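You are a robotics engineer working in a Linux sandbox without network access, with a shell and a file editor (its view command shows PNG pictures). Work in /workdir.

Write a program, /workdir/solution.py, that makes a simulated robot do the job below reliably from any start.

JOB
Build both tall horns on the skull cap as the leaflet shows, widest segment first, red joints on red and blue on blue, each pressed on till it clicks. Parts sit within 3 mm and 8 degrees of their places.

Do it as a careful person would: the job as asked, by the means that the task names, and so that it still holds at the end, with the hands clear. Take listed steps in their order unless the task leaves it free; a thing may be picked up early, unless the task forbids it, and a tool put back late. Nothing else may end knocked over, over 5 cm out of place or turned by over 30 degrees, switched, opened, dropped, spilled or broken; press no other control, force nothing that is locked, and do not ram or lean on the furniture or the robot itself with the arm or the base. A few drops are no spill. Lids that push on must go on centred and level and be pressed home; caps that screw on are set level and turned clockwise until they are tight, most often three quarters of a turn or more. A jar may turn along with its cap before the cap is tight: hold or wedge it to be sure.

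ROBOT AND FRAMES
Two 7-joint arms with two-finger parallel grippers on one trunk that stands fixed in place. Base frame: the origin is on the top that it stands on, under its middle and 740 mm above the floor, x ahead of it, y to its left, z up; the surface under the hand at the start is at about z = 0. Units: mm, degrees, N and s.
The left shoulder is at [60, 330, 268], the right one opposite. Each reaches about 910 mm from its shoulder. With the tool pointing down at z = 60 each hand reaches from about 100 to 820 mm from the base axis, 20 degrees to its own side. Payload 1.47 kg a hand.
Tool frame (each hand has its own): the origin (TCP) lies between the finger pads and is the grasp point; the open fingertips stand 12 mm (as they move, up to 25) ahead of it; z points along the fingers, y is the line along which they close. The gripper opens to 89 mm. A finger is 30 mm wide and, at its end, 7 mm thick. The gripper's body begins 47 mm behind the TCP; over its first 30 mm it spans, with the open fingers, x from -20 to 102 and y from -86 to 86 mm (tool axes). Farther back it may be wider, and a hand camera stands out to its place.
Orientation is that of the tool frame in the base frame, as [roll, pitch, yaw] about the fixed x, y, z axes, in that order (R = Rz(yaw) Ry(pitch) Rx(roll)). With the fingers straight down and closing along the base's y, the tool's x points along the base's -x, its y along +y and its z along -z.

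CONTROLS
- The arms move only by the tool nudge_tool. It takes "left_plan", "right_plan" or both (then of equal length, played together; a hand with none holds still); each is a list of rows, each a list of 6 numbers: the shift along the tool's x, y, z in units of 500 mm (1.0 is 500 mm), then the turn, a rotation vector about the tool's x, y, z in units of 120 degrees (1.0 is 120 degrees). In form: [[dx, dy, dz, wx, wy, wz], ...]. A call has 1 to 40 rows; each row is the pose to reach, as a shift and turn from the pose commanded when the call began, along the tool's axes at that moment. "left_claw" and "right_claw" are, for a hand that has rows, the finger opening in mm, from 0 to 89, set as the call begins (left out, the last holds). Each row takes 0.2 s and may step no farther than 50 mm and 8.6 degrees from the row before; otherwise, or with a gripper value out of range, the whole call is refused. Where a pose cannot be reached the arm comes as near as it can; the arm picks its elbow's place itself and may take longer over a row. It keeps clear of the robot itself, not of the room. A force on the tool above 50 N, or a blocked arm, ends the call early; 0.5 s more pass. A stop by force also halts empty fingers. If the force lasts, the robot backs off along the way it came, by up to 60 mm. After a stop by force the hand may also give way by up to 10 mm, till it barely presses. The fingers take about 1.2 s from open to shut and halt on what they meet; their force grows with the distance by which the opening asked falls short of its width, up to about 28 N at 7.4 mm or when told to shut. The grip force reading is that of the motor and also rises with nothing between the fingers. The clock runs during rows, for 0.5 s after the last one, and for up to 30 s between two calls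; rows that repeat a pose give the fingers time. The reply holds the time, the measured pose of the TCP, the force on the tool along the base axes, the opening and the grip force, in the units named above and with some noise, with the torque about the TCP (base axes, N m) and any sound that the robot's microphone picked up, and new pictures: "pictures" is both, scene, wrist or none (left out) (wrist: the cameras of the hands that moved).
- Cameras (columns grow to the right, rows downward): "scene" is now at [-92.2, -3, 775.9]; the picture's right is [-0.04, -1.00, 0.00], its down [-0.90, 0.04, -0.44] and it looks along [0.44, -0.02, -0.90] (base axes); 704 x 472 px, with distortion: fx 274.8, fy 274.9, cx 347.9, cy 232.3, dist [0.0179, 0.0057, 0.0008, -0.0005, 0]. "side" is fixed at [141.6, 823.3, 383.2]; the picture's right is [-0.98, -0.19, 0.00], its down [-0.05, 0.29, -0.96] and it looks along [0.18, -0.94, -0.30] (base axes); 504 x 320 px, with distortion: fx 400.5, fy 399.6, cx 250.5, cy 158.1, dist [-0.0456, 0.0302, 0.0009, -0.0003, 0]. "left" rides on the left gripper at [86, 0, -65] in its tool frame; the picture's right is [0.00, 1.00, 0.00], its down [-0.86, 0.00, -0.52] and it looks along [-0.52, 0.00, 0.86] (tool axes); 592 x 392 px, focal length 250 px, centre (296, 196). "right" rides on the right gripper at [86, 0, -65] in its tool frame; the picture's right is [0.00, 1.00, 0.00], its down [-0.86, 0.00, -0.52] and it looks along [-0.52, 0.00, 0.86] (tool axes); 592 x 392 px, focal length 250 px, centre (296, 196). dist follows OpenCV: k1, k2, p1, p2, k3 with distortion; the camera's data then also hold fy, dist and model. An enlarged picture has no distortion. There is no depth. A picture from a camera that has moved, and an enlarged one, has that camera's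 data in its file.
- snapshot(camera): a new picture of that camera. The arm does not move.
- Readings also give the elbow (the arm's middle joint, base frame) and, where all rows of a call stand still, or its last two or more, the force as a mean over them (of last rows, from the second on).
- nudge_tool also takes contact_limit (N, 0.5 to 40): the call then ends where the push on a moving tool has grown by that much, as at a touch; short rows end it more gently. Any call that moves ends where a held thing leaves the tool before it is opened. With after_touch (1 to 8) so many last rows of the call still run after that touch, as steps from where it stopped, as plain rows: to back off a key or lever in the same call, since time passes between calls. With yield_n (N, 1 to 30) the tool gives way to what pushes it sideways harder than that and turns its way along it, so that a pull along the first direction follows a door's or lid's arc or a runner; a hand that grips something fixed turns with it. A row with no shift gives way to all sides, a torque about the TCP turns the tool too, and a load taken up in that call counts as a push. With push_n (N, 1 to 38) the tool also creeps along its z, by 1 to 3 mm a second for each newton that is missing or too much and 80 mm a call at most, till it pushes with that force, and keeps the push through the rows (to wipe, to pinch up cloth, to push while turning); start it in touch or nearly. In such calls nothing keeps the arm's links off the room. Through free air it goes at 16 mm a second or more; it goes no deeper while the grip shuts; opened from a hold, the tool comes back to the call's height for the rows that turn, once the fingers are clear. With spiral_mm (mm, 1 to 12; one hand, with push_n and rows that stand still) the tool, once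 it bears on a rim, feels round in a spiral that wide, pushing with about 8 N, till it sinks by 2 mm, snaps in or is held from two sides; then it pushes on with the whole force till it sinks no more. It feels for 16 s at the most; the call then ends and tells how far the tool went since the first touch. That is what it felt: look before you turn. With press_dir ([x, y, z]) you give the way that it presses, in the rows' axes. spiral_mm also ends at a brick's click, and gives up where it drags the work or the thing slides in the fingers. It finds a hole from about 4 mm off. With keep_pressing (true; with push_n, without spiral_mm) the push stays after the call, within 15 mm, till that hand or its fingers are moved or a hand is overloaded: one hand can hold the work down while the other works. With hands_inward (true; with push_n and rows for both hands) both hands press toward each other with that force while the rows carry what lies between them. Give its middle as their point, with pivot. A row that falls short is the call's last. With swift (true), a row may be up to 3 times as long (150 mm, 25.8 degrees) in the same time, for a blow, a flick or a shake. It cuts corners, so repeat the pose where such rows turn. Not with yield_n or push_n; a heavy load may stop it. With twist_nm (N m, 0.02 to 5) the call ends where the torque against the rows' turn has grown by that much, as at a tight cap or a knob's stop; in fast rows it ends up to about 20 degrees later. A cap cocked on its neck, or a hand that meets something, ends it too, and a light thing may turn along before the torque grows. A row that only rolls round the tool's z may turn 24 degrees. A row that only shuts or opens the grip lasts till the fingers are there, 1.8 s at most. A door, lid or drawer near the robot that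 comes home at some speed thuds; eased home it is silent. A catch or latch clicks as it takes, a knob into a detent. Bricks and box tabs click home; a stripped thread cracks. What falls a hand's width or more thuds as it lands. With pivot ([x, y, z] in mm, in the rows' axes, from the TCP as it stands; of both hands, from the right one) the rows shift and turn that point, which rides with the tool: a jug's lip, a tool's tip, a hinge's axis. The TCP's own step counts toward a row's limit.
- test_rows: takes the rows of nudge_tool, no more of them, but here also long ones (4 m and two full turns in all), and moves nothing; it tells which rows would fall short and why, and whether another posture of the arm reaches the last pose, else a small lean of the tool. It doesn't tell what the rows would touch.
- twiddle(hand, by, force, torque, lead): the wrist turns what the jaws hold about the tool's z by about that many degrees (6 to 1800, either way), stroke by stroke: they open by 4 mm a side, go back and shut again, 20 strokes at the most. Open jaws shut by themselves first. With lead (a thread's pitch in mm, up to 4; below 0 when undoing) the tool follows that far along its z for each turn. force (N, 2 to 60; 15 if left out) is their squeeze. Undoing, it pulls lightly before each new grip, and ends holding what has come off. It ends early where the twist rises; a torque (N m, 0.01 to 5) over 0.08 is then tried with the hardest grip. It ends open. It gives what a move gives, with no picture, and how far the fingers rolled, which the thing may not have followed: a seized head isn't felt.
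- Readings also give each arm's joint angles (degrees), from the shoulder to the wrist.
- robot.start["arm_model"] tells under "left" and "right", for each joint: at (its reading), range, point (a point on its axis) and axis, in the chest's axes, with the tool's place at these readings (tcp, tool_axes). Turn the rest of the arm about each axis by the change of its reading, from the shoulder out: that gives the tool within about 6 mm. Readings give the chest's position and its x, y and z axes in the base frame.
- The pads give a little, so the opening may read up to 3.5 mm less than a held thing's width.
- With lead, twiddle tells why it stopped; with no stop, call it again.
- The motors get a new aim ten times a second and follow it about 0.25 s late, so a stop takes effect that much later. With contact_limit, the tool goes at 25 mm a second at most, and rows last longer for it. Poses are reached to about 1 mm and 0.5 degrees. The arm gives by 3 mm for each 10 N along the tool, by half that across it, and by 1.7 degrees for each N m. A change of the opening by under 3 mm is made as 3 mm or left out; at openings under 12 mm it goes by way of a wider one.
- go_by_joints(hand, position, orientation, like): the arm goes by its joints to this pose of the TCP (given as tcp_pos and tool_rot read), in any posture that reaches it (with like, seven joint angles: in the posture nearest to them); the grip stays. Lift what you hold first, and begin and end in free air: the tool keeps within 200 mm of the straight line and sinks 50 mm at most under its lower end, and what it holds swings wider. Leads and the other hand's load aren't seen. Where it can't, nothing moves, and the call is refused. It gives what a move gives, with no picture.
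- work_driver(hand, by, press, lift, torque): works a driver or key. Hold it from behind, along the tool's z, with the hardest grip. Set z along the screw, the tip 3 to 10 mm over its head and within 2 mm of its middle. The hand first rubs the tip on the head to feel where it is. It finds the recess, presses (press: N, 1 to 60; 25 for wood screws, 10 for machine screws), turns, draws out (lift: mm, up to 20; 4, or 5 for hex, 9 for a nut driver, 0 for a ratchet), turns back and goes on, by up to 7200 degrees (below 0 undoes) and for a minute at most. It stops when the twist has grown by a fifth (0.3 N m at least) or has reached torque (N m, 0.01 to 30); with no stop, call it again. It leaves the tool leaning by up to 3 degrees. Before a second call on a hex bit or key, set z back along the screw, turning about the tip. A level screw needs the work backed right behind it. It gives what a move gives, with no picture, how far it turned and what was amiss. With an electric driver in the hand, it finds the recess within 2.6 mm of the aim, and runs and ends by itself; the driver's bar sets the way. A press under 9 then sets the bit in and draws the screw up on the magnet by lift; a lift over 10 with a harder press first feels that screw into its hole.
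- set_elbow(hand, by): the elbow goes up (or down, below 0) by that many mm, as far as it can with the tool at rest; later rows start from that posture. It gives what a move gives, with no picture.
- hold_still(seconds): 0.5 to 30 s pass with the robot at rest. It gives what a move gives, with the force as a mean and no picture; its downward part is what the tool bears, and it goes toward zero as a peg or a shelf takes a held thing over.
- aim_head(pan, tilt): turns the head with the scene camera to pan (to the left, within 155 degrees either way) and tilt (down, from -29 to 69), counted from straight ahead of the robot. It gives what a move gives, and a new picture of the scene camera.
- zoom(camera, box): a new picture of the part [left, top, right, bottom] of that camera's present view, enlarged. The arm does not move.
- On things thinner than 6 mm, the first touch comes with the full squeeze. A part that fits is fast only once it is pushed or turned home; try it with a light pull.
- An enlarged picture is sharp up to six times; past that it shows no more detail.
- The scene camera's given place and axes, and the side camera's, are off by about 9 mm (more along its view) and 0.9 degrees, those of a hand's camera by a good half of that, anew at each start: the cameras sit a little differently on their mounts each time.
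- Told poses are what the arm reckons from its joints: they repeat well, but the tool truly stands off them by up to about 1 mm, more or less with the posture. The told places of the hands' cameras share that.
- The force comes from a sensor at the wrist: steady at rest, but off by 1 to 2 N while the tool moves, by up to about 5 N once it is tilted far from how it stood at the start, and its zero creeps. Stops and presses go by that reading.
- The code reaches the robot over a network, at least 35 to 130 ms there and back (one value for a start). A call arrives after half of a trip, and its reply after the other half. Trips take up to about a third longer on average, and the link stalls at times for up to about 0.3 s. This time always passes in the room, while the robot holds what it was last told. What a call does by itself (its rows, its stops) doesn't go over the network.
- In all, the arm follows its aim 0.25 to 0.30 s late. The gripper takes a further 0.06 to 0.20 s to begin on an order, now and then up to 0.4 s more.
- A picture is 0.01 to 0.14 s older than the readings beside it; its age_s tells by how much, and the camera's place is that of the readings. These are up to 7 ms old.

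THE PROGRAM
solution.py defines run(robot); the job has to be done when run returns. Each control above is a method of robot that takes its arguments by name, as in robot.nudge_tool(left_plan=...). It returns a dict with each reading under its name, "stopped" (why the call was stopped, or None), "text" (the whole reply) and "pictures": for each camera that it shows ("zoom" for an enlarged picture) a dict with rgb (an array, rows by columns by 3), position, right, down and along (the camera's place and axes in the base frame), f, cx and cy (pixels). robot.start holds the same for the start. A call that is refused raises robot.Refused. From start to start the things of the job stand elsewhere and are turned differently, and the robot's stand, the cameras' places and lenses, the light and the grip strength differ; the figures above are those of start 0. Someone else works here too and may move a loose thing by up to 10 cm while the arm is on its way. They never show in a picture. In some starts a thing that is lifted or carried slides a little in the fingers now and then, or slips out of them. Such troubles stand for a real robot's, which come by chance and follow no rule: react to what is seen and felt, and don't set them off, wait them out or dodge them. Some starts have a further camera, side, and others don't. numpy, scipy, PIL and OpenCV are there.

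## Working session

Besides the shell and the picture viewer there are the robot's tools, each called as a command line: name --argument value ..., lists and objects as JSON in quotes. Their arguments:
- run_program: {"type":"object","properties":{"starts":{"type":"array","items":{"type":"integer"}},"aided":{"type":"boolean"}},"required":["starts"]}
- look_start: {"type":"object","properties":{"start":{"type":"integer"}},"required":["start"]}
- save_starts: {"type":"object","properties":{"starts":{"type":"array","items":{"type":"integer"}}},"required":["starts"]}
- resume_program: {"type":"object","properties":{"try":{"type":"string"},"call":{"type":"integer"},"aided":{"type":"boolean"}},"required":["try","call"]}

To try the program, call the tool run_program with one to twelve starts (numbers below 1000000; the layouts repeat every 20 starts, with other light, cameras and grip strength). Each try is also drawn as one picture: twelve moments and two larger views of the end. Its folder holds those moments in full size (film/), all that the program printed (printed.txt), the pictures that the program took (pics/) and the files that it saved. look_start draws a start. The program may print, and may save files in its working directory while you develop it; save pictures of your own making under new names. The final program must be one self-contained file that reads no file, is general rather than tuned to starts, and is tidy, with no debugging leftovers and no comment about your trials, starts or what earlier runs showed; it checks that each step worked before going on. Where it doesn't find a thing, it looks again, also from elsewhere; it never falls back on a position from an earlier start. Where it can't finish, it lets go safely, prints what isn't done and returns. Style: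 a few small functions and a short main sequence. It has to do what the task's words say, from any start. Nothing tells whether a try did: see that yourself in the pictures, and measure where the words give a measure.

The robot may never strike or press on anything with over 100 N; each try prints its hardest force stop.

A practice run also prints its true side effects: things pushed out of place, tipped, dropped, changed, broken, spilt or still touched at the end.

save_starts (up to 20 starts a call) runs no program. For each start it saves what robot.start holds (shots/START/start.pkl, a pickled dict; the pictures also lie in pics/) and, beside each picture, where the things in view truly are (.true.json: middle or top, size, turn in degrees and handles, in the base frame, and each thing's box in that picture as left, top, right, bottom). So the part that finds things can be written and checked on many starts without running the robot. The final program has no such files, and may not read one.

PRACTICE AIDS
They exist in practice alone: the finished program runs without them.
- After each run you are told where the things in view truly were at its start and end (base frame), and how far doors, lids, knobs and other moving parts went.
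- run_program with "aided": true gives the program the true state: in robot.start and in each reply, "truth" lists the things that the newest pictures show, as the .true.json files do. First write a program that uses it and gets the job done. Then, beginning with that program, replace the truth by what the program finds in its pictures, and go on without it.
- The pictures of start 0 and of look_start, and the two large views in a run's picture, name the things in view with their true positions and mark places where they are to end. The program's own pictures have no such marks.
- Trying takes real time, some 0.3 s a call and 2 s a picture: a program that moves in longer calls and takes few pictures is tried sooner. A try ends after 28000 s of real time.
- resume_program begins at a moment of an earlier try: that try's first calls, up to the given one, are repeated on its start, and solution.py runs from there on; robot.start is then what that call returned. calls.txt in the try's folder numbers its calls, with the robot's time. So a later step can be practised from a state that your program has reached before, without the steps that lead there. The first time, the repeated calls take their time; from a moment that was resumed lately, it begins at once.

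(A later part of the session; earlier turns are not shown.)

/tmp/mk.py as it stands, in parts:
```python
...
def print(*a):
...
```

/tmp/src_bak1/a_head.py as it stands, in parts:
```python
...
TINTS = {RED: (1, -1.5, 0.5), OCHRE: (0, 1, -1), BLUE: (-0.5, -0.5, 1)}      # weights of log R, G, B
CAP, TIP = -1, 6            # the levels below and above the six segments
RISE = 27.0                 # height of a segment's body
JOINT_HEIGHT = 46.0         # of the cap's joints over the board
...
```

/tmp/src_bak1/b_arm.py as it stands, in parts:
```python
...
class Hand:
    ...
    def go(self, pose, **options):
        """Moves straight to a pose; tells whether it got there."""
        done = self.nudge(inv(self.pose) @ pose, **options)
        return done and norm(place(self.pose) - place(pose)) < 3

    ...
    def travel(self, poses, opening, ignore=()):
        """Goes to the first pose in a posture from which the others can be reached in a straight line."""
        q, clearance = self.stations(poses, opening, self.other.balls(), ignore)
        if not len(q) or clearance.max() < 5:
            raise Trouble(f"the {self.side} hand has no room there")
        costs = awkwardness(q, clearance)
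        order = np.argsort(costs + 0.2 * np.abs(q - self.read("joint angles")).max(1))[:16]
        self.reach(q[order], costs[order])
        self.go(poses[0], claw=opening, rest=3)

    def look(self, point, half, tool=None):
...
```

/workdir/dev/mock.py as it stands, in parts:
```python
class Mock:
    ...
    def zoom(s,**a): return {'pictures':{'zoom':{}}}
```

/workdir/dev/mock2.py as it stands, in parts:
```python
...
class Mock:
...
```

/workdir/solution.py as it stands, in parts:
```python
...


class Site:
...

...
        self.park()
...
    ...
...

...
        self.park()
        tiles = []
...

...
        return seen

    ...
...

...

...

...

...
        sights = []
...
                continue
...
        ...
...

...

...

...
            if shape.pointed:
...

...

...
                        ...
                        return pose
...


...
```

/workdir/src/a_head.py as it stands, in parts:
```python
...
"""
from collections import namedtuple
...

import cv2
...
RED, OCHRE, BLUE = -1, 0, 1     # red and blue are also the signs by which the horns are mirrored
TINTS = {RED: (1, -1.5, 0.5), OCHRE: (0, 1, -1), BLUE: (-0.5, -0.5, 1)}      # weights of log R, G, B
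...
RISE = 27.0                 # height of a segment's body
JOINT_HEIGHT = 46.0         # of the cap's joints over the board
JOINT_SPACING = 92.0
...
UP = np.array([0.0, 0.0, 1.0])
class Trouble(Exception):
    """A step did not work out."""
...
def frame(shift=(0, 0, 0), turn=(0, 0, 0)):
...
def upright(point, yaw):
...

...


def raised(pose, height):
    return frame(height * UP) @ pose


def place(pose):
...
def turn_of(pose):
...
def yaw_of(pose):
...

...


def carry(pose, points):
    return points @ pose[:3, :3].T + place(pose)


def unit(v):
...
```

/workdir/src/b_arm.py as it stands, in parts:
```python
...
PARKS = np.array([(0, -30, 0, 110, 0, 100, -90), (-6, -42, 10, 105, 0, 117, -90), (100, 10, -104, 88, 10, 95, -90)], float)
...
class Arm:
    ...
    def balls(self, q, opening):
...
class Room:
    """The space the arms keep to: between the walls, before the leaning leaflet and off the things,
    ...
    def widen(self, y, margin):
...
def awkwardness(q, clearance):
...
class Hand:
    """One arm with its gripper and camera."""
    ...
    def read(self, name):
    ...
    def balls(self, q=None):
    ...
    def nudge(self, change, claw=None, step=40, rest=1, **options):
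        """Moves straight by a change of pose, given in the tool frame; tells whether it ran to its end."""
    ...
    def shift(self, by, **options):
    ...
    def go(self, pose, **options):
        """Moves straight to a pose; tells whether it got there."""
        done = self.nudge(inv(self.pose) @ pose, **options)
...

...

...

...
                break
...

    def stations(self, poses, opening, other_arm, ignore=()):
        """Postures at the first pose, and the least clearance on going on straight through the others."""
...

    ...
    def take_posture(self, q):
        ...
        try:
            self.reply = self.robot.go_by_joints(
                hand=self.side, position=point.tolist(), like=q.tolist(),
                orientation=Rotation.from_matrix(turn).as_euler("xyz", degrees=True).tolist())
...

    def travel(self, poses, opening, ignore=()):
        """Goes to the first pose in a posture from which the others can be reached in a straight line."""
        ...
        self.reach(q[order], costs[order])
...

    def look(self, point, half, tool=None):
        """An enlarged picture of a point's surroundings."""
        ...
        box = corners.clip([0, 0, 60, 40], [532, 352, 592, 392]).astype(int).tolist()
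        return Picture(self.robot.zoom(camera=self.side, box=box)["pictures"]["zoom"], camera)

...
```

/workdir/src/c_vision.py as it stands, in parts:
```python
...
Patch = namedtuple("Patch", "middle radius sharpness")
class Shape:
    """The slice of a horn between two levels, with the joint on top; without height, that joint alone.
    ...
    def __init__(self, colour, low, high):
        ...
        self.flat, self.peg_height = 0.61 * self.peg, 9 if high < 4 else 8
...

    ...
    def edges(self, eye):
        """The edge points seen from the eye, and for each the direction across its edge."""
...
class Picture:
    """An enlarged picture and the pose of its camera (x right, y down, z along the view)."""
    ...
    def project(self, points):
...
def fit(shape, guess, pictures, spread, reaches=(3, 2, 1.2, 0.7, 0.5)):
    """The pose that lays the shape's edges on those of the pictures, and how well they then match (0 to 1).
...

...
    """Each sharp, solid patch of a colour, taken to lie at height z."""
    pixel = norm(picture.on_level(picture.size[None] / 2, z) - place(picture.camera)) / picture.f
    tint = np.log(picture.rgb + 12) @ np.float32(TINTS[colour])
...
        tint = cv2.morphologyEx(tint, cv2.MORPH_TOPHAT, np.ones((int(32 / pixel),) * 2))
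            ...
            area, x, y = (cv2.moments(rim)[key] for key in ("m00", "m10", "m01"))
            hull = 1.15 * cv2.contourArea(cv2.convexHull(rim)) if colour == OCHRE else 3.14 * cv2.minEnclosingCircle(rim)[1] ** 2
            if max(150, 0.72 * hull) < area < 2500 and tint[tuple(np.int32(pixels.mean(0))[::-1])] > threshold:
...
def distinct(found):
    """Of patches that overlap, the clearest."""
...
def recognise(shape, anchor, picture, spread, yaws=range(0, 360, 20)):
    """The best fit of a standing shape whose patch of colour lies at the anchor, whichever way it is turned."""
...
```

```bash
cd /workdir && grep -c TUNE src/c_vision.py; python - <<'E'
s=open('src/a_head.py').read()
s=s.replace('CAP, TIP = -1, 6            # the levels below and above the six segments\n','NAMES = {RED: "red", BLUE: "blue"}\nTIP = 6                     # the level above the six segments\n')
s=s.replace('''def raised(pose, height):''','''def pointing_down(point, yaw, pitch=0, roll=0):
    """A tool pose; the hand's camera looks toward the yaw."""
    return upright(point, yaw) @ frame(turn=(0, 180 + pitch, 0)) @ frame(turn=(roll, 0, 0))


def raised(pose, height):''')
s=s.replace('''def carry(pose, points):''','''def apart(pose, other):
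    return norm(place(pose) - place(other))


def carry(pose, points):''')
open('src/a_head.py','w').write(s)
s=open('src/b_arm.py').read()
s=s.replace("return done and norm(place(self.pose) - place(pose)) < 3","return done and apart(self.pose, pose) < 3")
s=s.replace('''        self.go(poses[0], claw=opening, rest=3)
''','''        self.go(poses[0], rest=3)
''')
s=s.replace('''    def stations(self''','''    def open_to(self, width):
        self.nudge(np.eye(4), claw=width, rest=4)

    def touch(self, pose, force):
        """Moves gently toward a pose; tells whether it met something on the way."""
        return not self.nudge(inv(self.pose) @ pose, step=2, contact_limit=force)

    def press(self, most, rest_force, depth=5):
        """Presses down in small steps, giving way sideways, till it snaps, sinks too deep or bears the given force."""
        start = aim = place(self.pose)
        for _ in range(16):
            force = self.read("wrist_force") - rest_force
            if self.snapped or force[2] > most or self.pose[2, 3] < start[2] - depth:
                break
            step = np.r_[0.12 * force[:2], -np.clip(0.2 * (most + 3 - force[2]), 0.8, 3)]
            aim = aim + step if self.shift(step, step=1.5) else place(self.pose)
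        self.shift(place(self.pose) - aim, step=4)

    def stations(self''')
open('src/b_arm.py','w').write(s)
E
cat > src/d_site.py <<'E'


# ---------------------------------------------------------------- finding things

STANDING = (5, 5, 0.5, 0.3, 0.3, 15)        # how far a part that stands on a known level may be off
GOOD_MATCH = 0.34
HOVER = 80


def part_shape(colour, level):
    return Shape(colour, level, level + 1 if level < TIP else 8)


def cap_between(red, blue):
    """The cap's pose: midway between its joints, y toward the red one."""
    dx, dy, _ = red - blue
    return upright((red + blue) / 2, np.degrees(np.arctan2(-dx, dy)))


class Site:
    """What is known about the board: the cap, the horns built so far and the loose parts."""

    def __init__(self, robot):
        self.robot, self.room = robot, Room()
        right, left = self.hands = [Hand(robot, side, self.room) for side in ("right", "left")]
        right.other, left.other = left, right
        self.park()
        data = robot.aim_head(pan=0, tilt=64)["pictures"]["scene"]
        camera = np.r_[np.transpose([data[key] for key in ("right", "down", "along", "position")]), [[0, 0, 0, 1]]]
        self.head, self.correction = Picture(data, camera), camera
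        self.board, self.cap = 10.0, None
        self.built = {RED: 0, BLUE: 0}

    def park(self):
        for hand in self.hands:
            hand.park()

    def seat(self, colour, level):
        """Where the foot of a part belongs."""
        return self.cap @ upright((0, -colour * JOINT_SPACING / 2, 0), -90 * colour) @ frame(Shape(colour, 0, level).top)

    def survey(self, z):
        """The patches of each colour that the head camera sees with the arms out of the way, taken to lie at height z."""
        self.park()
        tiles = []
        for side in (1, -1):
            corners = self.head.project(np.array([(x, side * y, 30) for x in (80, 510) for y in (-50, 500)]))
            box = np.r_[corners.min(0), corners.max(0)].clip(0, np.tile(self.head.size, 2)).astype(int).tolist()
            tiles.append(Picture(self.robot.zoom(camera="scene", box=box)["pictures"]["zoom"], self.correction))
        return {tint: distinct([patch for tile in tiles for patch in patches(tile, tint, z)]) for tint in TINTS}

    def loose_parts(self):
        """Surveys the loose parts and notes them as obstacles."""
        seen = self.survey(self.board + RISE)
        horns = [place(self.seat(colour, 0) @ frame(Shape(colour, 0, level).top))
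                 for colour, built in self.built.items() for level in range(built + 1 + (built > TIP))]
        eye = place(self.correction)
        taken = [Patch(eye + (point - eye) * (eye[2] - self.board - RISE) / (eye[2] - point[2]), 25, 0) for point in horns]
        for tint in (RED, BLUE, OCHRE):
            seen[tint] = [patch for patch in seen[tint] if all(norm(patch.middle - o.middle) > o.radius for o in taken)]
            taken += [Patch(patch.middle, patch.radius + 10, 0) for patch in seen[tint]]
        self.room.things = {tuple(patch.middle): (*patch.middle[:2], patch.radius + 8, self.board + (36 if tint else 54))
                            for tint in TINTS for patch in seen[tint]}
        self.note_horns()
        return seen

    def note_horns(self):
        for y in (-45, 0, 45):
            self.room.things["cap", y] = *carry(self.cap, np.array([0, y, 0]))[:2], 70, self.board + 23
        for colour, built in self.built.items():
            self.room.things[colour, -1] = *place(self.seat(colour, 0))[:2], 30, self.cap[2, 3] + 9
            for level in range(built):
                shape = part_shape(colour, level)
                x, y, z = carry(self.seat(colour, level), shape.top / 2)
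                self.room.things[colour, level] = x, y, shape.radii[0] + 8, z + shape.top[2] / 2 + 9

    def near(self, point):
        """The names of the things that stand at a point."""
        return [name for name, thing in self.room.things.items() if norm(thing[:2] - point[:2]) < 28]

    def assign(self, options, opening, ignore=()):
        """Chooses a hand and one of the options, each a list of straight paths, and parks the other arm out of its way."""
        choices = []
        for hand, (option, paths), park in product(self.hands, enumerate(options), range(len(PARKS))):
            other_arm = hand.other.balls(PARKS[park])
            cost = sum(awkwardness(*hand.stations(path, opening, other_arm, ignore)).min(initial=1e6) for path in paths)
            choices.append((cost + norm(place(paths[0][0]) - hand.arm.shoulder) / 3 + 15 * park, hand, option, park))
        cost, hand, option, park = min(choices, key=lambda choice: choice[0])
        if cost > 2500:
            raise Trouble("no hand has room there")
        hand.other.park(park)
        return hand, option

    def view(self, point, half=45, height=HOVER):
        """A picture of a point from above, by whichever hand gets there best."""
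        poses = [pointing_down(point + height * UP, yaw) for yaw in range(0, 360, 45)]
        hand, option = self.assign([[[pose]] for pose in poses], 89)
        hand.open_to(89)
        hand.travel([poses[option]], 89)
        return hand.look(point, half)

    def sight_cap(self):
        """The cap's joints as the head camera sees them."""
        seen = self.survey(self.board + JOINT_HEIGHT)
        pairs = [(abs(norm(red.middle - blue.middle) - JOINT_SPACING) + abs(red.radius - 24) + abs(blue.radius - 24), red, blue)
                 for red, blue in product(seen[RED], seen[BLUE])]
        misfit, red, blue = min(pairs, key=lambda pair: pair[0], default=(np.inf, None, None))
        if misfit > 10:
            raise Trouble("the skull cap is not in sight")
        return red.middle, blue.middle

    def calibrate(self, hand):
        """Looks at the cap's joints from several sides to find both them and the place of the hand's camera."""
        sights = []
        for yaw, pitch, roll, distance in ((90, 0, 0, 260), (90, 20, 0, 180), (180, 0, 0, 170), (180, 15, 20, 200),
                                           (180, 15, -20, 200), (-90, 0, 0, 180)):
            pose = pointing_down((0, 0, 0), yaw * hand.arm.inboard, pitch, roll)
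            pose[:3, 3] = place(self.cap) - carry(pose @ hand.mount, distance * UP)
            if hand.stations([pose], 89, hand.other.balls())[1].max(initial=0) < 10:
                continue
            hand.travel([pose], 89)
            for colour in (RED, BLUE):
                joint, seat = Shape(colour, 0, 0), self.seat(colour, 0)
                picture = hand.look(place(seat), 42)
                eye = place(picture.camera)
                for patch in sorted(patches(picture, colour, seat[2, 3]), key=lambda patch: -patch.radius)[:1]:
                    seat[:3, 3] = eye + (patch.middle - eye) * joint.face / patch.radius
                    found, match = fit(joint, seat, [picture], (5, 5, 10, 0.3, 0.3, 5))
                    if match > GOOD_MATCH:
                        sights.append((hand.pose, colour, carry(inv(picture.camera), place(found))))

        def misses(x):
            mount, joints = hand.mount @ frame(x[:3], x[3:6]), {RED: x[6:9], BLUE: x[9:]}
            offsets = [(carry(inv(tool @ mount), joints[colour]) - seen, unit(seen)) for tool, colour, seen in sights]
            return np.r_[np.ravel([offset - 0.7 * ray * (offset @ ray) for offset, ray in offsets]), x[:3] / 100, x[3:6] / 10]

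        start = np.r_[np.zeros(6), place(self.seat(RED, 0)), place(self.seat(BLUE, 0))]
        x = least_squares(misses, start, loss="soft_l1", f_scale=0.3).x
        if len(sights) < 8 or np.abs(misses(x)).max() > 1.2:
            raise Trouble(f"the {hand.side} hand's views of the cap disagree")
        hand.mount = hand.mount @ frame(x[:3], x[3:6])
        return x[6:9], x[9:]

    def find_cap(self, hand):
        """Measures the cap with a hand's camera, and sets the head camera's place right by it."""
        self.cap = cap_between(*self.sight_cap())
        seen = self.loose_parts()
        points = np.array([patch.middle for patch in seen[RED] + seen[BLUE]] + [place(self.cap)])
        self.room.widen(points[:, 1], 128)
        self.room.far = points[:, 0].max() + 52
        hand.open_to(89)
        self.cap = cap_between(*self.calibrate(hand))
        self.board = self.cap[2, 3] - JOINT_HEIGHT
        red, blue = self.sight_cap()
        if apart(cap_between(red, blue), self.cap) > 35:
            raise Trouble("the skull cap has been moved")
        self.correction = self.cap @ inv(cap_between(red, blue)) @ self.correction
        self.correction[:3, 3] += (JOINT_SPACING / norm(red - blue) - 1) * (place(self.correction) - place(self.cap))

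    def sightings(self, shape):
        """Places where a part may stand, the likeliest first: by the head camera, then by the hands' cameras."""
        def likeliest(found):
            if shape.pointed:
                return sorted(found, key=lambda patch: (carry(inv(self.cap), patch.middle)[1] * shape.colour > 0,
                                                        patch.sharpness < 0.065, norm(patch.middle - place(self.cap))))
            return sorted([patch for patch in found if abs(patch.radius - shape.face) < 3.5],
                          key=lambda patch: abs(patch.radius - shape.face))

        for count in (1, 1, 3):
            yield from likeliest(self.loose_parts()[shape.tint])[:count]
        for x, y in product((-70, 90), (-160, -290, 160, 290)):
            point = carry(self.cap, np.array([x, y * shape.colour, RISE - JOINT_HEIGHT]))
            with suppress(Trouble):
                yield from likeliest(patches(self.view(point, 110, 170), shape.tint, point[2]))[:1]

    def locate(self, shape):
        """The pose of a loose part."""
        for sighting in self.sightings(shape):
            with suppress(Trouble):
                picture = self.view(sighting.middle)
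                found = patches(picture, shape.tint, self.board + shape.anchor[2])
                for patch in sorted(found, key=lambda patch: -patch.sharpness * patch.radius)[:2]:
                    pose, match = recognise(shape, patch.middle, picture, STANDING)
                    note("locate", sighting.middle, sighting.radius, patch.radius, place(pose), yaw_of(pose), match)
                    if match > GOOD_MATCH:
                        return pose
        raise Trouble("it is not to be found")
E
cat > src/e_task.py <<'E'


# ---------------------------------------------------------------- the job

def grips(shape):
    """The part's pose in the tool frame, with the fingers closing across its lean; either way round."""
    lean = np.degrees(np.arctan2(shape.top[1], shape.top[0]))
    return [inv(pointing_down(np.r_[shape.spine[15, :2], 27.5], lean + turn)) for turn in (0, 180)]


def opening_for(shape):
    return 2 * shape.radii[0] + 16


def descent(pose):
    return [raised(pose, HOVER), pose]


def horn_names(shape):
    return [(shape.colour, level) for level in range(-1, shape.level)]


def pick(site, shape):
    """Finds a part and lifts it; returns the hand and the part's pose in it."""
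    part, seat = site.locate(shape), site.seat(shape.colour, shape.level)
    opening, itself = opening_for(shape), site.near(carry(part, shape.anchor))
    options = [[descent(part @ inv(grip)), descent(seat @ inv(grip))] for grip in grips(shape)]
    hand, option = site.assign(options, opening, itself + horn_names(shape))
    grip, pictures = grips(shape)[option], []
    hand.open_to(89)
    hand.travel(options[option][0], opening, itself)
    for height in (HOVER, shape.top[2] + 8, 0):
        tool = raised(part @ inv(grip), height)
        if not height:
            hand.go(raised(tool, shape.top[2] + 8), claw=opening, rest=4)
        if not (hand.go(tool, rest=2) if height else not hand.touch(tool, 6)):
            raise Trouble("the fingers do not get down to it")
        pictures.append(hand.look(carry(part, shape.top / 2), 40))
        before, (part, match) = part, fit(shape, part, pictures, STANDING)
        last = fit(shape, part, pictures[-1:], STANDING, (0.5,))[1]
        note("pick", hand.side, option, height, place(part), yaw_of(part), match, last, truth=(shape, part))
        if last < 0.6 * GOOD_MATCH or apart(part, before) > 5:
            raise Trouble("it has been moved")
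    grip = inv(hand.pose) @ part
    grip[1, 3] -= carry(grip, shape.spine[15])[1]
    hand.open_to(0)
    if abs(hand.read("width") - 2 * shape.radii[:20].max()) > 4:
        raise Trouble("the fingers did not shut on it")
    for name in itself:
        del site.room.things[name]
    hand.shift(HOVER * UP, step=20)
    return hand, grip


def in_hand(hand, shape, grip):
    """Measures the held part's pose in the tool frame anew."""
    if hand.read("width") < shape.radii[0]:
        raise Trouble("it slipped out of the fingers")
    pictures = [hand.look(carry(grip, shape.top / 2), 40, tool=np.eye(4))]
    firm = fit(shape, grip, pictures, (1, 1, 0.2, 0.3, 0.3, 1))
    slid = fit(shape, grip, pictures, (5,) * 6, (7, 5, 3, 2, 1.2, 0.7, 0.5))
    for found in (firm, slid):
        note("  in hand", place(inv(grip) @ found[0]), turn_of(inv(grip) @ found[0]), found[1], truth=(shape, hand.pose @ found[0]))
    grip, match = slid if slid[1] > 1.2 * firm[1] else firm
    if match < 0.6 * GOOD_MATCH:
        raise Trouble("it does not sit well in the fingers")
    return grip


def find_joint(hand, colour, level, seat):
    """Measures the bare joint on which the part of a level goes."""
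    joint, picture = Shape(colour, level, level), hand.look(place(seat), 36)
    found, match = fit(joint, seat, [picture], (5, 5, 0.2, 0.3, 0.3, 2), (5, 3, 2, 1.2, 0.7, 0.5))
    note("joint", place(inv(seat) @ found), turn_of(inv(seat) @ found), match)
    if match < GOOD_MATCH or apart(found, seat) > 6:
        raise Trouble("the joint is not where it was")
    return upright(place(found), yaw_of(found))


def set_on(site, hand, shape, grip):
    """Slides the held part over its peg, presses it as hard as the grip allows and lets go; returns where it sits."""
    seat = site.seat(shape.colour, shape.level)
    grip = in_hand(hand, shape, grip)
    hand.travel(descent(seat @ inv(grip)), opening_for(shape), horn_names(shape))
    seat = find_joint(hand, shape.colour, shape.level, seat)
    for _ in range(3):
        hand.go(raised(seat @ inv(grip), 20), step=20, rest=2)
        grip = in_hand(hand, shape, grip)
        hand.go(raised(seat @ inv(grip), 13), rest=3)
        hand.snapped, rest_force = False, hand.read("wrist_force")
        hand.touch(raised(seat @ inv(grip), -3), 4)
        note("touch", place(inv(seat) @ hand.pose @ grip), hand.read("wrist_force") - rest_force)
        hand.press(10, rest_force, 9)
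        note("eased", place(inv(seat) @ hand.pose @ grip), hand.snapped)
        if hand.snapped or (hand.pose @ grip)[2, 3] < seat[2, 3] + 3:
            hand.press(34 if shape.pointed else 20, rest_force, 3.5)
            note("pressed", place(inv(seat) @ hand.pose @ grip), hand.snapped)
            hand.open_to(opening_for(shape))
            hand.shift((shape.top[2] + 16) * UP, step=20)
            return seat
    raise Trouble("it does not go over its peg")


def press_home(hand, shape, seat):
    """Presses a segment with the shut fingertips, as nearly over its socket as its own peg allows."""
    lean = shape.top * [1, 1, 0]
    on_peg = norm(lean) < shape.peg - 2
    spot = RISE * UP + (shape.peg_height * UP if on_peg else lean - unit(lean) * (shape.peg + 16.5))
    tool = hand.pose
    tool[:3, 3] = carry(seat, spot + 23 * UP)
    hand.go(raised(tool, 22), claw=0, rest=5)
    rest_force = hand.read("wrist_force")
    hand.touch(raised(tool, -4), 3)
    hand.press(42, rest_force)
    note("pressed home", place(inv(tool) @ hand.pose), hand.snapped)
    hand.shift(25 * UP, step=20)


def add(site, shape):
    hand, grip = pick(site, shape)
    seat = set_on(site, hand, shape, grip)
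    if not hand.snapped and not shape.pointed:
        press_home(hand, shape, seat)
    hand.go(raised(seat @ inv(grip), HOVER + 10), claw=89, rest=3)
    found, match = fit(shape, seat, [hand.look(carry(seat, shape.top / 2), 42)], STANDING)
    note("after", place(inv(seat) @ found), turn_of(inv(seat) @ found), match, truth=(shape, site.seat(shape.colour, shape.level)))
    if not hand.snapped:
        raise Trouble("it did not click")
    site.built[shape.colour] += 1
    site.note_horns()


def run(robot):
    site = Site(robot)
    for hand in site.hands:
        site.find_cap(hand)
        note("cap", place(site.cap), yaw_of(site.cap))
    for level, colour in product(range(TIP + 1), (RED, BLUE)):
        note("PART", level, colour)
        for _ in range(3):
            try:
                add(site, part_shape(colour, level))
                break
            except Trouble as trouble:
                print("TROUBLE", trouble)
                if str(trouble) != "it has been moved":
                    return
                for hand in site.hands:
                    if hand.pose[2, 3] < 110:
                        hand.shift((120 - hand.pose[2, 3]) * UP)
    site.park()
E
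python - <<'E'
s=open('/workdir/src/c_vision.py').read()
s=s.replace('def patches(picture, shape, z):','def patches(picture, colour, z):').replace("patch of the shape's colour, taken","patch of a colour, taken")
s=s.replace("TINTS[OCHRE if shape.pointed else shape.colour])\n    if shape.pointed:","TINTS[colour])\n    if colour == OCHRE:")
s=s.replace("cv2.convexHull(rim)) if shape.pointed else","cv2.convexHull(rim)) if colour == OCHRE else")
s=s.replace("        self.anchor = self.spine[38] if self.pointed else self.top      # the middle of its patch of colour","        # The patch of colour by which it is found, and that patch's middle.\n        self.tint, self.anchor = (OCHRE, self.spine[38]) if self.pointed else (colour, self.top)")
open('/workdir/src/c_vision.py','w').write(s)
s=open('/workdir/src/a_head.py').read()
s=s.replace("from collections import namedtuple\n","from collections import namedtuple\nfrom contextlib import suppress\nfrom itertools import product\n")
open('/workdir/src/a_head.py','w').write(s)
E
cat > dev/log.py <<'E'


import pickle, time, json, traceback
np.set_printoptions(suppress=True,precision=1,linewidth=250,sign=' ')
ROBOT=None
def fmt(a):
    if isinstance(a,(float,np.floating)): return '%.2f'%a
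    return str(a)
def note(*a,truth=None):
    t=''
    if truth and ROBOT.aided:
        shape,pose=truth
        T=[u for u in ROBOT.robot.snapshot(camera=ROBOT.side).get('truth',[]) if 'jointed' in u['name']] if 0 else [u for u in ROBOT.truth if 'jointed' in u['name']]
        c=carry(pose,shape.top/2+4*UP*(not shape.pointed))
        if T:
            u=min(T,key=lambda u:norm(u['centre']-c))
            t=f"| true {u['centre']} yaw err {(yaw_of(pose)-u['yaw']-180*(shape.colour<0)+180)%360-180:.1f} tilt {u.get('tilt')} z {u['foot_top_z']}"
    line=' '.join(fmt(x) for x in a)+' '+t
    print(f'[{ROBOT.n}]',line,file=ROBOT.g,flush=True); print('   #',line,file=ROBOT.f,flush=True)
class Logged:
    def __init__(s, robot):
        s.robot=robot; s.start=robot.start; s.Refused=robot.Refused; s.n=0; s.f=open('log.txt','w'); s.g=open('notes.txt','w'); s.last=robot.start; s.truth=robot.start.get('truth'); s.aided=bool(s.truth); s.pics=[]
    def __getattr__(s,name):
        def call(**a):
            s.n+=1; side=s.side=a.get('hand') or ('left' if 'left_plan' in a or a.get('camera')=='left' else 'right')
            args={k:(np.round(np.array(v[-1])*[500,500,500,120,120,120],1).tolist()+[len(v)] if k.endswith('plan') else np.round(v,1).tolist() if isinstance(v,list) else v) for k,v in a.items()}
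            try: r=getattr(s.robot,name)(**a)
            except s.Refused as e:
                s.n-=1; print('REFUSED',name,args,e,file=s.f,flush=True); raise
            if r.get('truth'): s.truth=r['truth']
            if name=='zoom':
                s.lastpic=r['pictures']['zoom']; s.lastpic['n']=s.n; print(s.n,name,args,file=s.f,flush=True); return r
            s.last=r
            extra=[l for l in r['text'].split('\n') if not l.startswith(('left_','right_','clock','chest','head','left joints','right joints'))]
            if any('thud' in l or 'left the' in l or 'blocked' in l for l in extra): print(f'[{s.n}] EVENT',extra,file=s.g,flush=True)
            if any('snap' in l for l in extra): print(f'[{s.n}] SNAP between',s.force,r[side+'_wrist_force'],file=s.g,flush=True)
            s.force=r[side+'_wrist_force']
            print(s.n,name,args,'->',r['clock'],r[side+'_tcp_pos'],r[side+'_tool_rot'],'F',r[side+'_wrist_force'],'M',r[side+'_moment'],'w',r[side+'_width'],'q',np.round(r[side+'_joint angles']).astype(int).tolist(),extra,file=s.f,flush=True)
            return r
        return call
_init=Picture.__init__
def _keep(self,data,camera):
    _init(self,data,camera)
    if ROBOT and 'n' in data: ROBOT.pics.append(dict(n=data['n'],f=data['f'],cx=data['cx'],cy=data['cy'],camera=camera.copy(),truth=ROBOT.truth,rgb=cv2.imencode('.jpg',data['rgb'][...,::-1],[1,96,cv2.IMWRITE_JPEG_SAMPLING_FACTOR,cv2.IMWRITE_JPEG_SAMPLING_FACTOR_444])[1]))
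Picture.__init__=_keep
_run=run
def run(robot):
    global ROBOT
    ROBOT=Logged(robot)
    try: _run(ROBOT)
    finally:
        pickle.dump(ROBOT.pics,open('data.pkl','wb')); print('calls',ROBOT.n,'clock',ROBOT.last['clock'])
E
cat > mk.sh <<'E'
cd /workdir; cat src/a_head.py src/b_arm.py src/c_vision.py src/d_site.py src/e_task.py dev/log.py > solution.py && python -m py_compile solution.py && rm -rf __pycache__
E
sh mk.sh; ls runs/020_start1 runs/020_start1/pics | head -30
```

```text
0
runs/020_start1:
calls.txt
data.pkl
film
film.png
pics
printed.txt
solution.py

runs/020_start1/pics:
000_left.json
000_left.png
000_right.json
000_right.png
000_scene.json
000_scene.png
000_side.json
000_side.png
005_scene.json
005_scene.png
006_zoom.json
006_zoom.png
007_zoom.json
007_zoom.png
011_zoom.json
011_zoom.png
012_zoom.json
012_zoom.png
015_zoom.json
015_zoom.png
```

run_program --starts '[0]' --aided true

```text
start 0: the program ran to its end; ended at 456 s after 362 calls; force stops 0; side effects: none; picture: runs/025_start0/film.png
truly, at the start (base frame, mm): red-jointed horn segment middle [365.0, 230.0, 27.0], turned -81.0 degrees; red-jointed horn segment middle [274.0, 281.0, 27.0], turned -62.0 degrees; red-jointed horn segment middle [194.0, 164.0, 27.0], turned -71.0 degrees; red-jointed horn segment middle [363.0, 320.0, 26.0], turned -109.0 degrees; red-jointed horn segment middle [195.0, 254.0, 26.0], turned -104.0 degrees; red-jointed horn segment middle [361.0, 144.0, 26.0], turned -64.0 degrees; red-jointed horn tip middle [283.0, 183.0, 36.0], turned -125.0 degrees; blue-jointed horn segment middle [275.0, -300.0, 27.0], turned -67.0 degrees; blue-jointed horn segment middle [361.0, -161.0, 27.0], turned -69.0 degrees; blue-jointed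 horn segment middle [361.0, -339.0, 27.0], turned -92.0 degrees; blue-jointed horn segment middle [278.0, -210.0, 26.0], turned -104.0 degrees; blue-jointed horn segment middle [366.0, -255.0, 26.0], turned -105.0 degrees; blue-jointed horn segment middle [194.0, -274.0, 26.0], turned -107.0 degrees; blue-jointed horn tip middle [200.0, -181.0, 36.0], turned -94.0 degrees; tall horn leaflet middle [543.0, -53.0, 133.0], turned -96.0 degrees; skull cap middle [260.0, -10.0, 37.0], turned -90.0 degrees
truly, at the end (base frame, mm): red-jointed horn segment middle [261.0, 36.0, 73.0], turned -90.0 degrees; red-jointed horn segment middle [262.0, 40.0, 100.0], turned -90.0 degrees; red-jointed horn segment middle [265.0, 47.0, 127.0], turned -90.0 degrees; red-jointed horn segment middle [364.0, 320.0, 26.0], turned -109.0 degrees; red-jointed horn segment middle [196.0, 254.0, 26.0], turned -104.0 degrees; red-jointed horn segment middle [362.0, 144.0, 26.0], turned -64.0 degrees; red-jointed horn tip middle [283.0, 183.0, 36.0], turned -125.0 degrees; blue-jointed horn segment middle [261.0, -56.0, 73.0], turned -90.0 degrees; blue-jointed horn segment middle [262.0, -59.0, 100.0], turned -89.0 degrees; blue-jointed horn segment middle [265.0, -67.0, 127.0], turned -90.0 degrees; blue-jointed horn segment middle [279.0, -210.0, 26.0], turned -104.0 degrees; blue-jointed horn segment middle [366.0, -255.0, 26.0], turned -105.0 degrees; blue-jointed horn segment middle [194.0, -274.0, 26.0], turned -107.0 degrees; blue-jointed horn tip middle [201.0, -181.0, 36.0], turned -94.0 degrees; bath lid middle [296.0, 500.0, 42.0], turned -90.0 degrees; yellow pellet cup middle [185.0, 585.0, 39.0], turned -90.0 degrees
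TROUBLE no hand has room there
calls 362 clock 456.4
```

```bash
cd /workdir && ls runs/025_start0; cat runs/025_start0/notes.txt | cut -c1-200
```

```text
calls.txt
data.pkl
film
film.png
log.txt
notes.txt
pics
printed.txt
solution.py
[37] cap [260.1  -9.9  55.2] -0.66 
[69] cap [259.9 -10.5  55.4] -0.62 
[69] PART 0 -1 
[75] locate [ 367.1  229.1   36.4] 23.31 22.93 [ 365.1  229.9    8.9] 97.18 0.57 
[80] pick left 0 80 [ 365.2  229.9    8.8] 97.97 0.64 0.64 | true [365.0, 230.0, 27.0] yaw err -1.0 tilt 0 z [9.0, 45.0]
[82] pick left 0 35.00 [ 365.2  229.9    8.8] 97.48 0.63 0.64 | true [365.0, 230.0, 27.0] yaw err -1.5 tilt 0 z [9.0, 45.0]
[85] pick left 0 0 [ 365.2  229.8    9. ] 97.94 0.60 0.58 | true [365.0, 230.0, 27.0] yaw err -1.1 tilt 0 z [9.0, 45.0]
[88]   in hand [-0.2  0.2 -0. ] [ 0.   0.  -0.1] 0.61 | true [365.0, 231.0, 107.0] yaw err -1.1 tilt 0 z [89.0, 125.0]
[88]   in hand [-0.1  0.3 -0.1] [ 0.1  0.1 -1.1] 0.64 | true [365.0, 231.0, 107.0] yaw err -2.1 tilt 0 z [89.0, 125.0]
[91] joint [ 0.3  0.3 -0. ] [-0. -0.  0.] 0.74 
[93]   in hand [ 0.  0. -0.] [ 0.   0.  -0.1] 0.62 | true [261.0, 37.0, 94.0] yaw err -1.0 tilt 0 z [76.0, 112.0]
[93]   in hand [ 0.2 -0.  -0.1] [ 0.   0.  -1.1] 0.64 | true [261.0, 37.0, 94.0] yaw err -2.0 tilt 0 z [76.0, 112.0]
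[95] touch [-0.6 -0.   0.9] [-0.2  0.4  1. ] 
[100] eased [-0.7 -0.   0.9] False 
[105] SNAP between [-3.6, 3.4, 18.1] [-4.4, 4.3, 20.2]
[106] pressed [-0.2  0.2 -0.1] True 
[110] after [-0.4 -0.2 -0. ] [ 0.   0.1  0.5] 0.59 | true [260.0, 36.0, 73.0] yaw err -0.6 tilt 0 z [55.0, 91.0]
[110] PART 0 1 
[117] locate [ 272.7 -302.8   36.4] 23.24 22.97 [ 275.6 -299.6    9. ] -69.52 0.68 
[122] pick right 0 80 [ 275.2 -299.4    8.9] -68.29 0.68 0.68 | true [275.0, -300.0, 27.0] yaw err -1.3 tilt 0 z [9.0, 45.0]
[124] pick right 0 35.00 [ 275.1 -299.5    9.1] -68.05 0.55 0.70 | true [275.0, -300.0, 27.0] yaw err -1.0 tilt 0 z [9.0, 45.0]
[127] pick right 0 0 [ 275.1 -299.6    9.1] -68.62 0.51 0.54 | true [275.0, -300.0, 27.0] yaw err -1.6 tilt 0 z [9.0, 45.0]
[130]   in hand [-0.1 -0.  -0.1] [-0.  0. -0.] 0.54 | true [275.0, -300.0, 107.0] yaw err -0.6 tilt 0 z [89.0, 125.0]
[130]   in hand [ 0.2  0.1 -0.4] [ 0.   0.1 -0.1] 0.58 | true [275.0, -300.0, 107.0] yaw err -0.7 tilt 0 z [89.0, 125.0]
[133] joint [-0.7  0.8 -0. ] [ 0. -0. -0.] 0.79 
[135]   in hand [ 0.  -0.  -0.1] [-0.  0. -0.] 0.62 | true [259.0, -57.0, 93.0] yaw err -0.8 tilt 0 z [75.0, 111.0]
[135]   in hand [ 0.3  0.  -0.2] [-0.  -0.1  0. ] 0.65 | true [259.0, -57.0, 93.0] yaw err -0.8 tilt 0 z [75.0, 111.0]
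[137] touch [-0.2 -0.   1. ] [-0.2 -0.2  1. ] 
[140] eased [-0.2 -0.   1. ] False 
[146] pressed [-0.3  0.1  0.9] False 
[153] SNAP between [-2.3, -3.1, 13.4] [-5.5, -6.0, 19.7]
[154] pressed home [-0.3  0.5 -1.2] True 
[157] after [-0.4 -0.  -0. ] [-0.   0.1 -0.1] 0.60 | true [260.0, -56.0, 73.0] yaw err -0.6 tilt 0 z [55.0, 91.0]
[157] PART 1 -1 
[164] locate [ 277.5  283.7   36.4] 21.10 20.62 [ 275.5  280.3    8.6] 117.00 0.61 
[169] pick left 1 80 [ 275.7  280.3    8.6] 117.11 0.59 0.60 | true [274.0, 282.0, 27.0] yaw err -0.9 tilt 0 z [9.0, 45.0]
[171] pick left 1 35.00 [ 275.8  280.3    8.5] 117.15 0.58 0.62 | true [274.0, 282.0, 27.0] yaw err -0.8 tilt 0 z [9.0, 45.0]
[174] pick left 1 0 [ 275.8  280.3    8.6] 117.13 0.53 0.51 | true [274.0, 282.0, 27.0] yaw err -0.9 tilt 0 z [9.0, 45.0]
[177]   in hand [ 0. -0. -0.] [-0.  -0.   0.1] 0.48 | true [274.0, 281.0, 107.0] yaw err -0.7 tilt 0 z [89.0, 125.0]
[177]   in hand [ 0.1 -0.1 -0.1] [-0.2 -0.2  0.6] 0.49 | true [274.0, 281.0, 107.0] yaw err -0.1 tilt 0 z [89.0, 125.0]
[180] joint [ 0.3  0.1 -0. ] [-0.   0.  -0.1] 0.61 
[182]   in hand [ 0.1 -0.1  0. ] [-0. -0.  0.] 0.54 | true [262.0, 40.0, 120.0] yaw err -1.0 tilt 0 z [102.0, 139.0]
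[182]   in hand [ 0.2 -0.3  0.1] [-0.3 -0.1  0.7] 0.55 | true [262.0, 40.0, 120.0] yaw err -0.3 tilt 0 z [102.0, 139.0]
[184] touch [-0.2  0.2  1.2] [-0.3  0.9  1. ] 
[189] eased [-0.2 -0.1  1.2] False 
[196] pressed [-0.3  0.1  1.1] False 
[205] SNAP between [-2.5, 4.7, 22.1] [-7.1, 8.7, 30.0]
[206] pressed home [ 0.5  0.  -1.8] True 
[209] after [ 0.2 -0.3  0.1] [-0.  -0.1 -1. ] 0.48 | true [261.0, 39.0, 100.0] yaw err -0.6 tilt 0 z [82.0, 118.0]
[209] PART 1 1 
[216] locate [ 361.7 -166.1   36.4] 20.72 20.70 [ 360.1 -159.7    9. ] -70.35 0.60 
[221] pick right 0 80 [ 360.4 -159.8    8.9] -70.21 0.72 0.72 | true [361.0, -161.0, 27.0] yaw err -1.2 tilt 0 z [9.0, 45.0]
[223] pick right 0 35.00 [ 360.4 -159.8    9. ] -70.22 0.65 0.72 | true [361.0, -161.0, 27.0] yaw err -1.2 tilt 0 z [9.0, 45.0]
[226] pick right 0 0 [ 360.5 -159.9    8.8] -70.30 0.63 0.67 | true [361.0, -161.0, 27.0] yaw err -1.3 tilt 0 z [9.0, 45.0]
[229]   in hand [ 0.1 -0.1 -0. ] [ 0.  0.  0.] 0.67 | true [361.0, -162.0, 107.0] yaw err -1.4 tilt 1 z [89.0, 125.0]
[229]   in hand [ 0.  -0.1  0. ] [ 0.1  0.1  0.3] 0.68 | true [361.0, -162.0, 107.0] yaw err -1.1 tilt 1 z [89.0, 125.0]
[232] joint [-0.5  1.   0. ] [ 0.  0. -0.] 0.76 
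[234]   in hand [-0.  0. -0.] [ 0.  0. -0.] 0.66 | true [262.0, -60.0, 120.0] yaw err -0.7 tilt 0 z [102.0, 138.0]
[234]   in hand [-0.1  0.   0. ] [ 0.   0.1  0. ] 0.66 | true [262.0, -60.0, 120.0] yaw err -0.7 tilt 0 z [102.0, 138.0]
[236] touch [ 0.   0.1  0.7] [ 0.  -0.3  0.6] 
[239] eased [-0.   0.3  0.7] False 
[244] pressed [-0.1  0.4  0.7] False 
[253] SNAP between [-3.9, -5.4, 24.6] [-7.5, -6.0, 29.0]
[254] pressed home [ 0.3  0.5 -1. ] True 
[257] after [-0.4  0.2 -0.1] [ 0.   0.  -0.2] 0.64 | true [262.0, -59.0, 100.0] yaw err -1.6 tilt 0 z [82.0, 118.0]
[257] PART 2 -1 
[264] locate [ 197.6  170.    36.4] 18.69 18.23 [ 196.   160.6    8.6] 107.44 0.52 
[269] pick left 1 80 [ 196.6  160.3    8.6] 108.45 0.66 0.66 | true [195.0, 164.0, 27.0] yaw err -0.6 tilt 0 z [9.0, 45.0]
[271] pick left 1 35.00 [ 196.4  160.2    8.3] 108.18 0.44 0.56 | true [195.0, 164.0, 27.0] yaw err -0.8 tilt 0 z [9.0, 45.0]
[274] pick left 1 0 [ 196.2  160.3    8.4] 108.20 0.37 0.51 | true [195.0, 164.0, 27.0] yaw err -0.8 tilt 0 z [9.0, 45.0]
[277]   in hand [-0.3  0.1  0. ] [-0.1 -0.1  0.1] 0.52 | true [196.0, 164.0, 107.0] yaw err -0.6 tilt 0 z [89.0, 125.0]
[277]   in hand [-0.2 -0.1  0.1] [-0.5 -0.2  0.1] 0.55 | true [196.0, 164.0, 107.0] yaw err -0.6 tilt 0 z [89.0, 125.0]
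[280] joint [ 0.5 -0.3 -0. ] [ 0.   0.  -0.1] 0.64 
[282]   in hand [ 0.1 -0.1  0. ] [-0.  -0.   0.1] 0.50 | true [264.0, 47.0, 147.0] yaw err -0.5 tilt 0 z [129.0, 165.0]
[282]   in hand [ 0.5 -0.5  0.3] [-0.5 -0.1  1.1] 0.56 | true [264.0, 47.0, 147.0] yaw err 0.4 tilt 0 z [129.0, 165.0]
[284] touch [-0.1 -0.4  0.4] [-0.5  0.2  0.8] 
[288] eased [-0.1 -0.4  0.4] False 
[294] pressed [-0.1 -0.5  0.3] False 
[303] SNAP between [-4.4, 4.7, 24.1] [-6.4, 5.7, 27.5]
[304] pressed home [-0.3  0.5 -1.8] True 
[307] after [ 0.2 -0.1  0. ] [ 0.   0.  -2.3] 0.53 | true [264.0, 47.0, 127.0] yaw err -0.6 tilt 0 z [109.0, 145.0]
[307] PART 2 1 
[314] locate [ 359.5 -347.5   36.4] 18.62 18.40 [ 361.1 -334.9    9.1] -92.61 0.63 
[319] pick right 0 80 [ 360.9 -334.7    8.9] -93.12 0.67 0.68 | true [361.0, -339.0, 27.0] yaw err -1.1 tilt 0 z [9.0, 45.0]
[321] pick right 0 35.00 [ 360.9 -334.7    8.8] -93.12 0.64 0.67 | true [361.0, -339.0, 27.0] yaw err -1.1 tilt 0 z [9.0, 45.0]
[324] pick right 0 0 [ 360.8 -334.6    9.1] -93.08 0.54 0.67 | true [361.0, -339.0, 27.0] yaw err -1.1 tilt 0 z [9.0, 45.0]
[327]   in hand [-0.1 -0.1 -0.1] [ 0.  0. -0.] 0.59 | true [361.0, -338.0, 107.0] yaw err -1.5 tilt 0 z [89.0, 125.0]
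[327]   in hand [ 0.1  0.  -0.3] [ 0.2  0.2  0.3] 0.63 | true [361.0, -338.0, 107.0] yaw err -1.1 tilt 0 z [89.0, 125.0]
[330] joint [-0.9  1.9 -0. ] [-0.  0.  0.] 0.74 
[332]   in hand [-0.  0. -0.] [ 0.  0. -0.] 0.59 | true [265.0, -66.0, 148.0] yaw err -0.7 tilt 0 z [130.0, 166.0]
[332]   in hand [ 0.1  0.2 -0.2] [ 0.1  0.3 -0.2] 0.63 | true [265.0, -66.0, 148.0] yaw err -0.9 tilt 0 z [130.0, 166.0]
[334] touch [ 0.3  0.2  0.8] [-0.1 -0.4  0.7] 
[337] eased [ 0.1  0.1  0.8] False 
[342] pressed [-0.   0.2  0.7] False 
[351] SNAP between [-3.7, -5.2, 24.0] [-6.7, -6.8, 28.0]
[352] pressed home [ 0.2  0.5 -1.2] True 
[355] after [-0.1 -0.6 -0.2] [-0.   0.   1.9] 0.58 | true [265.0, -67.0, 127.0] yaw err -0.6 tilt 0 z [109.0, 145.0]
[355] PART 3 -1 
[362] locate [ 372.4  321.7   36.4] 15.79 15.92 [ 360.5  315.2    9.1] 68.98 0.59 
```

```bash
cd /workdir && cat > dev/boot.py <<'E'
import pickle,glob,json,time,sys
for f in ('src/a_head','src/b_arm','src/c_vision','src/d_site','src/e_task','dev/mont','dev/mock2'): exec(open('/workdir/'+f+'.py').read())
np.set_printoptions(suppress=True,precision=2,linewidth=190)
NOMINAL=frame((86, 0, -65), (0, -31.2, 0)) @ frame(turn=(0, 0, 90))
def note(*a,truth=None): print(*a)
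def overlay(pic,shape,pose,im=None):
    im=pic.rgb.clip(0,255).astype(np.uint8) if im is None else im
    P,_=shape.edges(carry(inv(pose),place(pic.camera)))
    for p in pic.project(carry(pose,P)): cv2.circle(im,(int(p[0]*8),int(p[1]*8)),9,(0,255,0),-1,cv2.LINE_AA,3)
    return im
def load(run):
    D={}
    for z in pickle.load(open(glob.glob(f'/workdir/runs/{run}*/data.pkl')[0],'rb')):
        z['rgb']=cv2.imdecode(z['rgb'],1)[...,::-1].copy(); D[z['n']]=z
    return D
def pic(z): return Picture(z,z['camera'])
def fake_site(start,cap,built,tiles=None):
    s=Site.__new__(Site); s.robot=Mock(start); s.room=Room()
    r,l=s.hands=[Hand(s.robot,k,s.room) for k in ('right','left')]; r.other,l.other=l,r
    s.cap=cap; s.board=cap[2,3]-46; s.built=built
    if tiles:
        s.correction=tiles[0]['camera']
        s.survey=lambda z:{t:distinct([p for tile in tiles for p in patches(pic(tile),t,z)]) for t in TINTS}
    return s
E
grep -n "zoom" runs/025_start0/log.txt | tail -4 | cut -c1-150; cat > /tmp/a1.py <<'E'
exec(open('dev/boot.py').read())
C=pickle.load(open('dev/cal20.pkl','rb'))
for k,x in C.items(): print(k,round(yaw_of(cap_between(x[6:9],x[9:])),2),round(x[8]-x[11],2))
D=load('025_start0'); n=[k for k in D if k>355][:2]
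s=fake_site(0,upright((259.9,-10.5,55.4),-.6),{RED:3,BLUE:3},[D[k] for k in n])
seen=s.loose_parts(); s.room.far=424; s.room.widen(np.array([322,-348]),128)
for k,v in s.room.things.items(): print(k if len(k)==2 else '',np.array(v))
shape=part_shape(RED,3); part=upright((360.5,315.2,9.1),69); seat=s.seat(RED,3)
for h in s.hands:
  for g in grips(shape):
    print(h.side,[[h.stations(descent(P@inv(g)),opening_for(shape),h.other.balls(q),s.near(carry(part,shape.anchor))+horn_names(shape))[1].max(initial=-99).round() for q in PARKS] for P in (part,seat)])
E
python /tmp/a1.py
```

```text
445:355 zoom {'camera': 'right', 'box': [203, 119, 376, 234]}
449:357 zoom {'camera': 'scene', 'box': [163, 168, 365, 295]}
450:358 zoom {'camera': 'scene', 'box': [328, 168, 531, 295]}
454:362 zoom {'camera': 'left', 'box': [190, 121, 404, 264]}
('runs/020_start1/data.pkl', 'left') -0.42 -0.5
('runs/020_start1/data.pkl', 'right') 0.14 0.04
('runs/020_start14/data.pkl', 'left') 0.15 0.05
('runs/020_start14/data.pkl', 'right') 0.12 0.06
('runs/020_start2/data.pkl', 'left') 0.27 0.18
('runs/020_start2/data.pkl', 'right') 0.17 0.32
('runs/020_start3/data.pkl', 'left') 0.3 -0.14
('runs/020_start3/data.pkl', 'right') -0.17 -0.06
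('runs/020_start7/data.pkl', 'left') -0.15 0.09
('runs/020_start7/data.pkl', 'right') 0.02 -0.02
('runs/020_start8/data.pkl', 'left') -0.44 0.02
('runs/020_start8/data.pkl', 'right') -0.08 0.02
('runs/024_start25/data.pkl', 'left') 0.13 0.25
('runs/024_start25/data.pkl', 'right') 0.16 -0.02
('runs/024_start33/data.pkl', 'left') 0.01 0.05
('runs/024_start33/data.pkl', 'right') 0.25 0.19
('runs/024_start39/data.pkl', 'left') 0.37 0.07
('runs/024_start39/data.pkl', 'right') -0.2 -0.11
 [372.35 321.79  24.01  45.4 ]
 [205.01 260.    21.32  45.4 ]
 [364.79 149.58  18.2   45.4 ]
 [315.74 514.85  24.08  63.4 ]
 [282.57 180.5   24.54  63.4 ]
 [ 196.34 -181.27   23.65   63.4 ]
 [309.29 430.59  17.36  63.4 ]
 [348.08 135.69  22.71  63.4 ]
 [ 347.91 -244.9    24.05   63.4 ]
 [ 181.2  -262.3    21.83   63.4 ]
 [359.46 295.25  18.12  63.4 ]
 [196.13 236.99  16.27  63.4 ]
 [346.07 316.15  15.7   63.4 ]
 [233.37 377.22  16.48  63.4 ]
 [ 277.93 -219.31   23.78   45.4 ]
 [ 365.41 -266.     20.97   45.4 ]
 [ 194.16 -281.51   17.99   45.4 ]
('cap', -45) [259.43 -55.5   70.    32.4 ]
('cap', 0) [259.9 -10.5  70.   32.4]
('cap', 45) [260.37  34.5   70.    32.4 ]
(-1, -1) [260.38  35.5   30.    64.4 ]
(-1, 0) [260.75  36.51  33.05  91.4 ]
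(-1, 1) [262.23  40.05  30.93 118.4 ]
(-1, 2) [265.18  47.27  28.71 145.4 ]
(1, -1) [259.42 -56.5   30.    64.4 ]
(1, 0) [259.77 -57.52  33.05  91.4 ]
(1, 1) [261.17 -61.09  30.93 118.4 ]
(1, 2) [263.97 -68.37  28.71 145.4 ]
right [[np.float64(-27.0), np.float64(-8.0), np.float64(-8.0)], [np.float64(40.0), np.float64(40.0), np.float64(40.0)]]
right [[np.float64(-27.0), np.float64(-8.0), np.float64(-8.0)], [np.float64(40.0), np.float64(40.0), np.float64(40.0)]]
left [[np.float64(-8.0), np.float64(-8.0), np.float64(-8.0)], [np.float64(40.0), np.float64(40.0), np.float64(40.0)]]
left [[np.float64(-8.0), np.float64(-8.0), np.float64(-8.0)], [np.float64(40.0), np.float64(40.0), np.float64(40.0)]]
```

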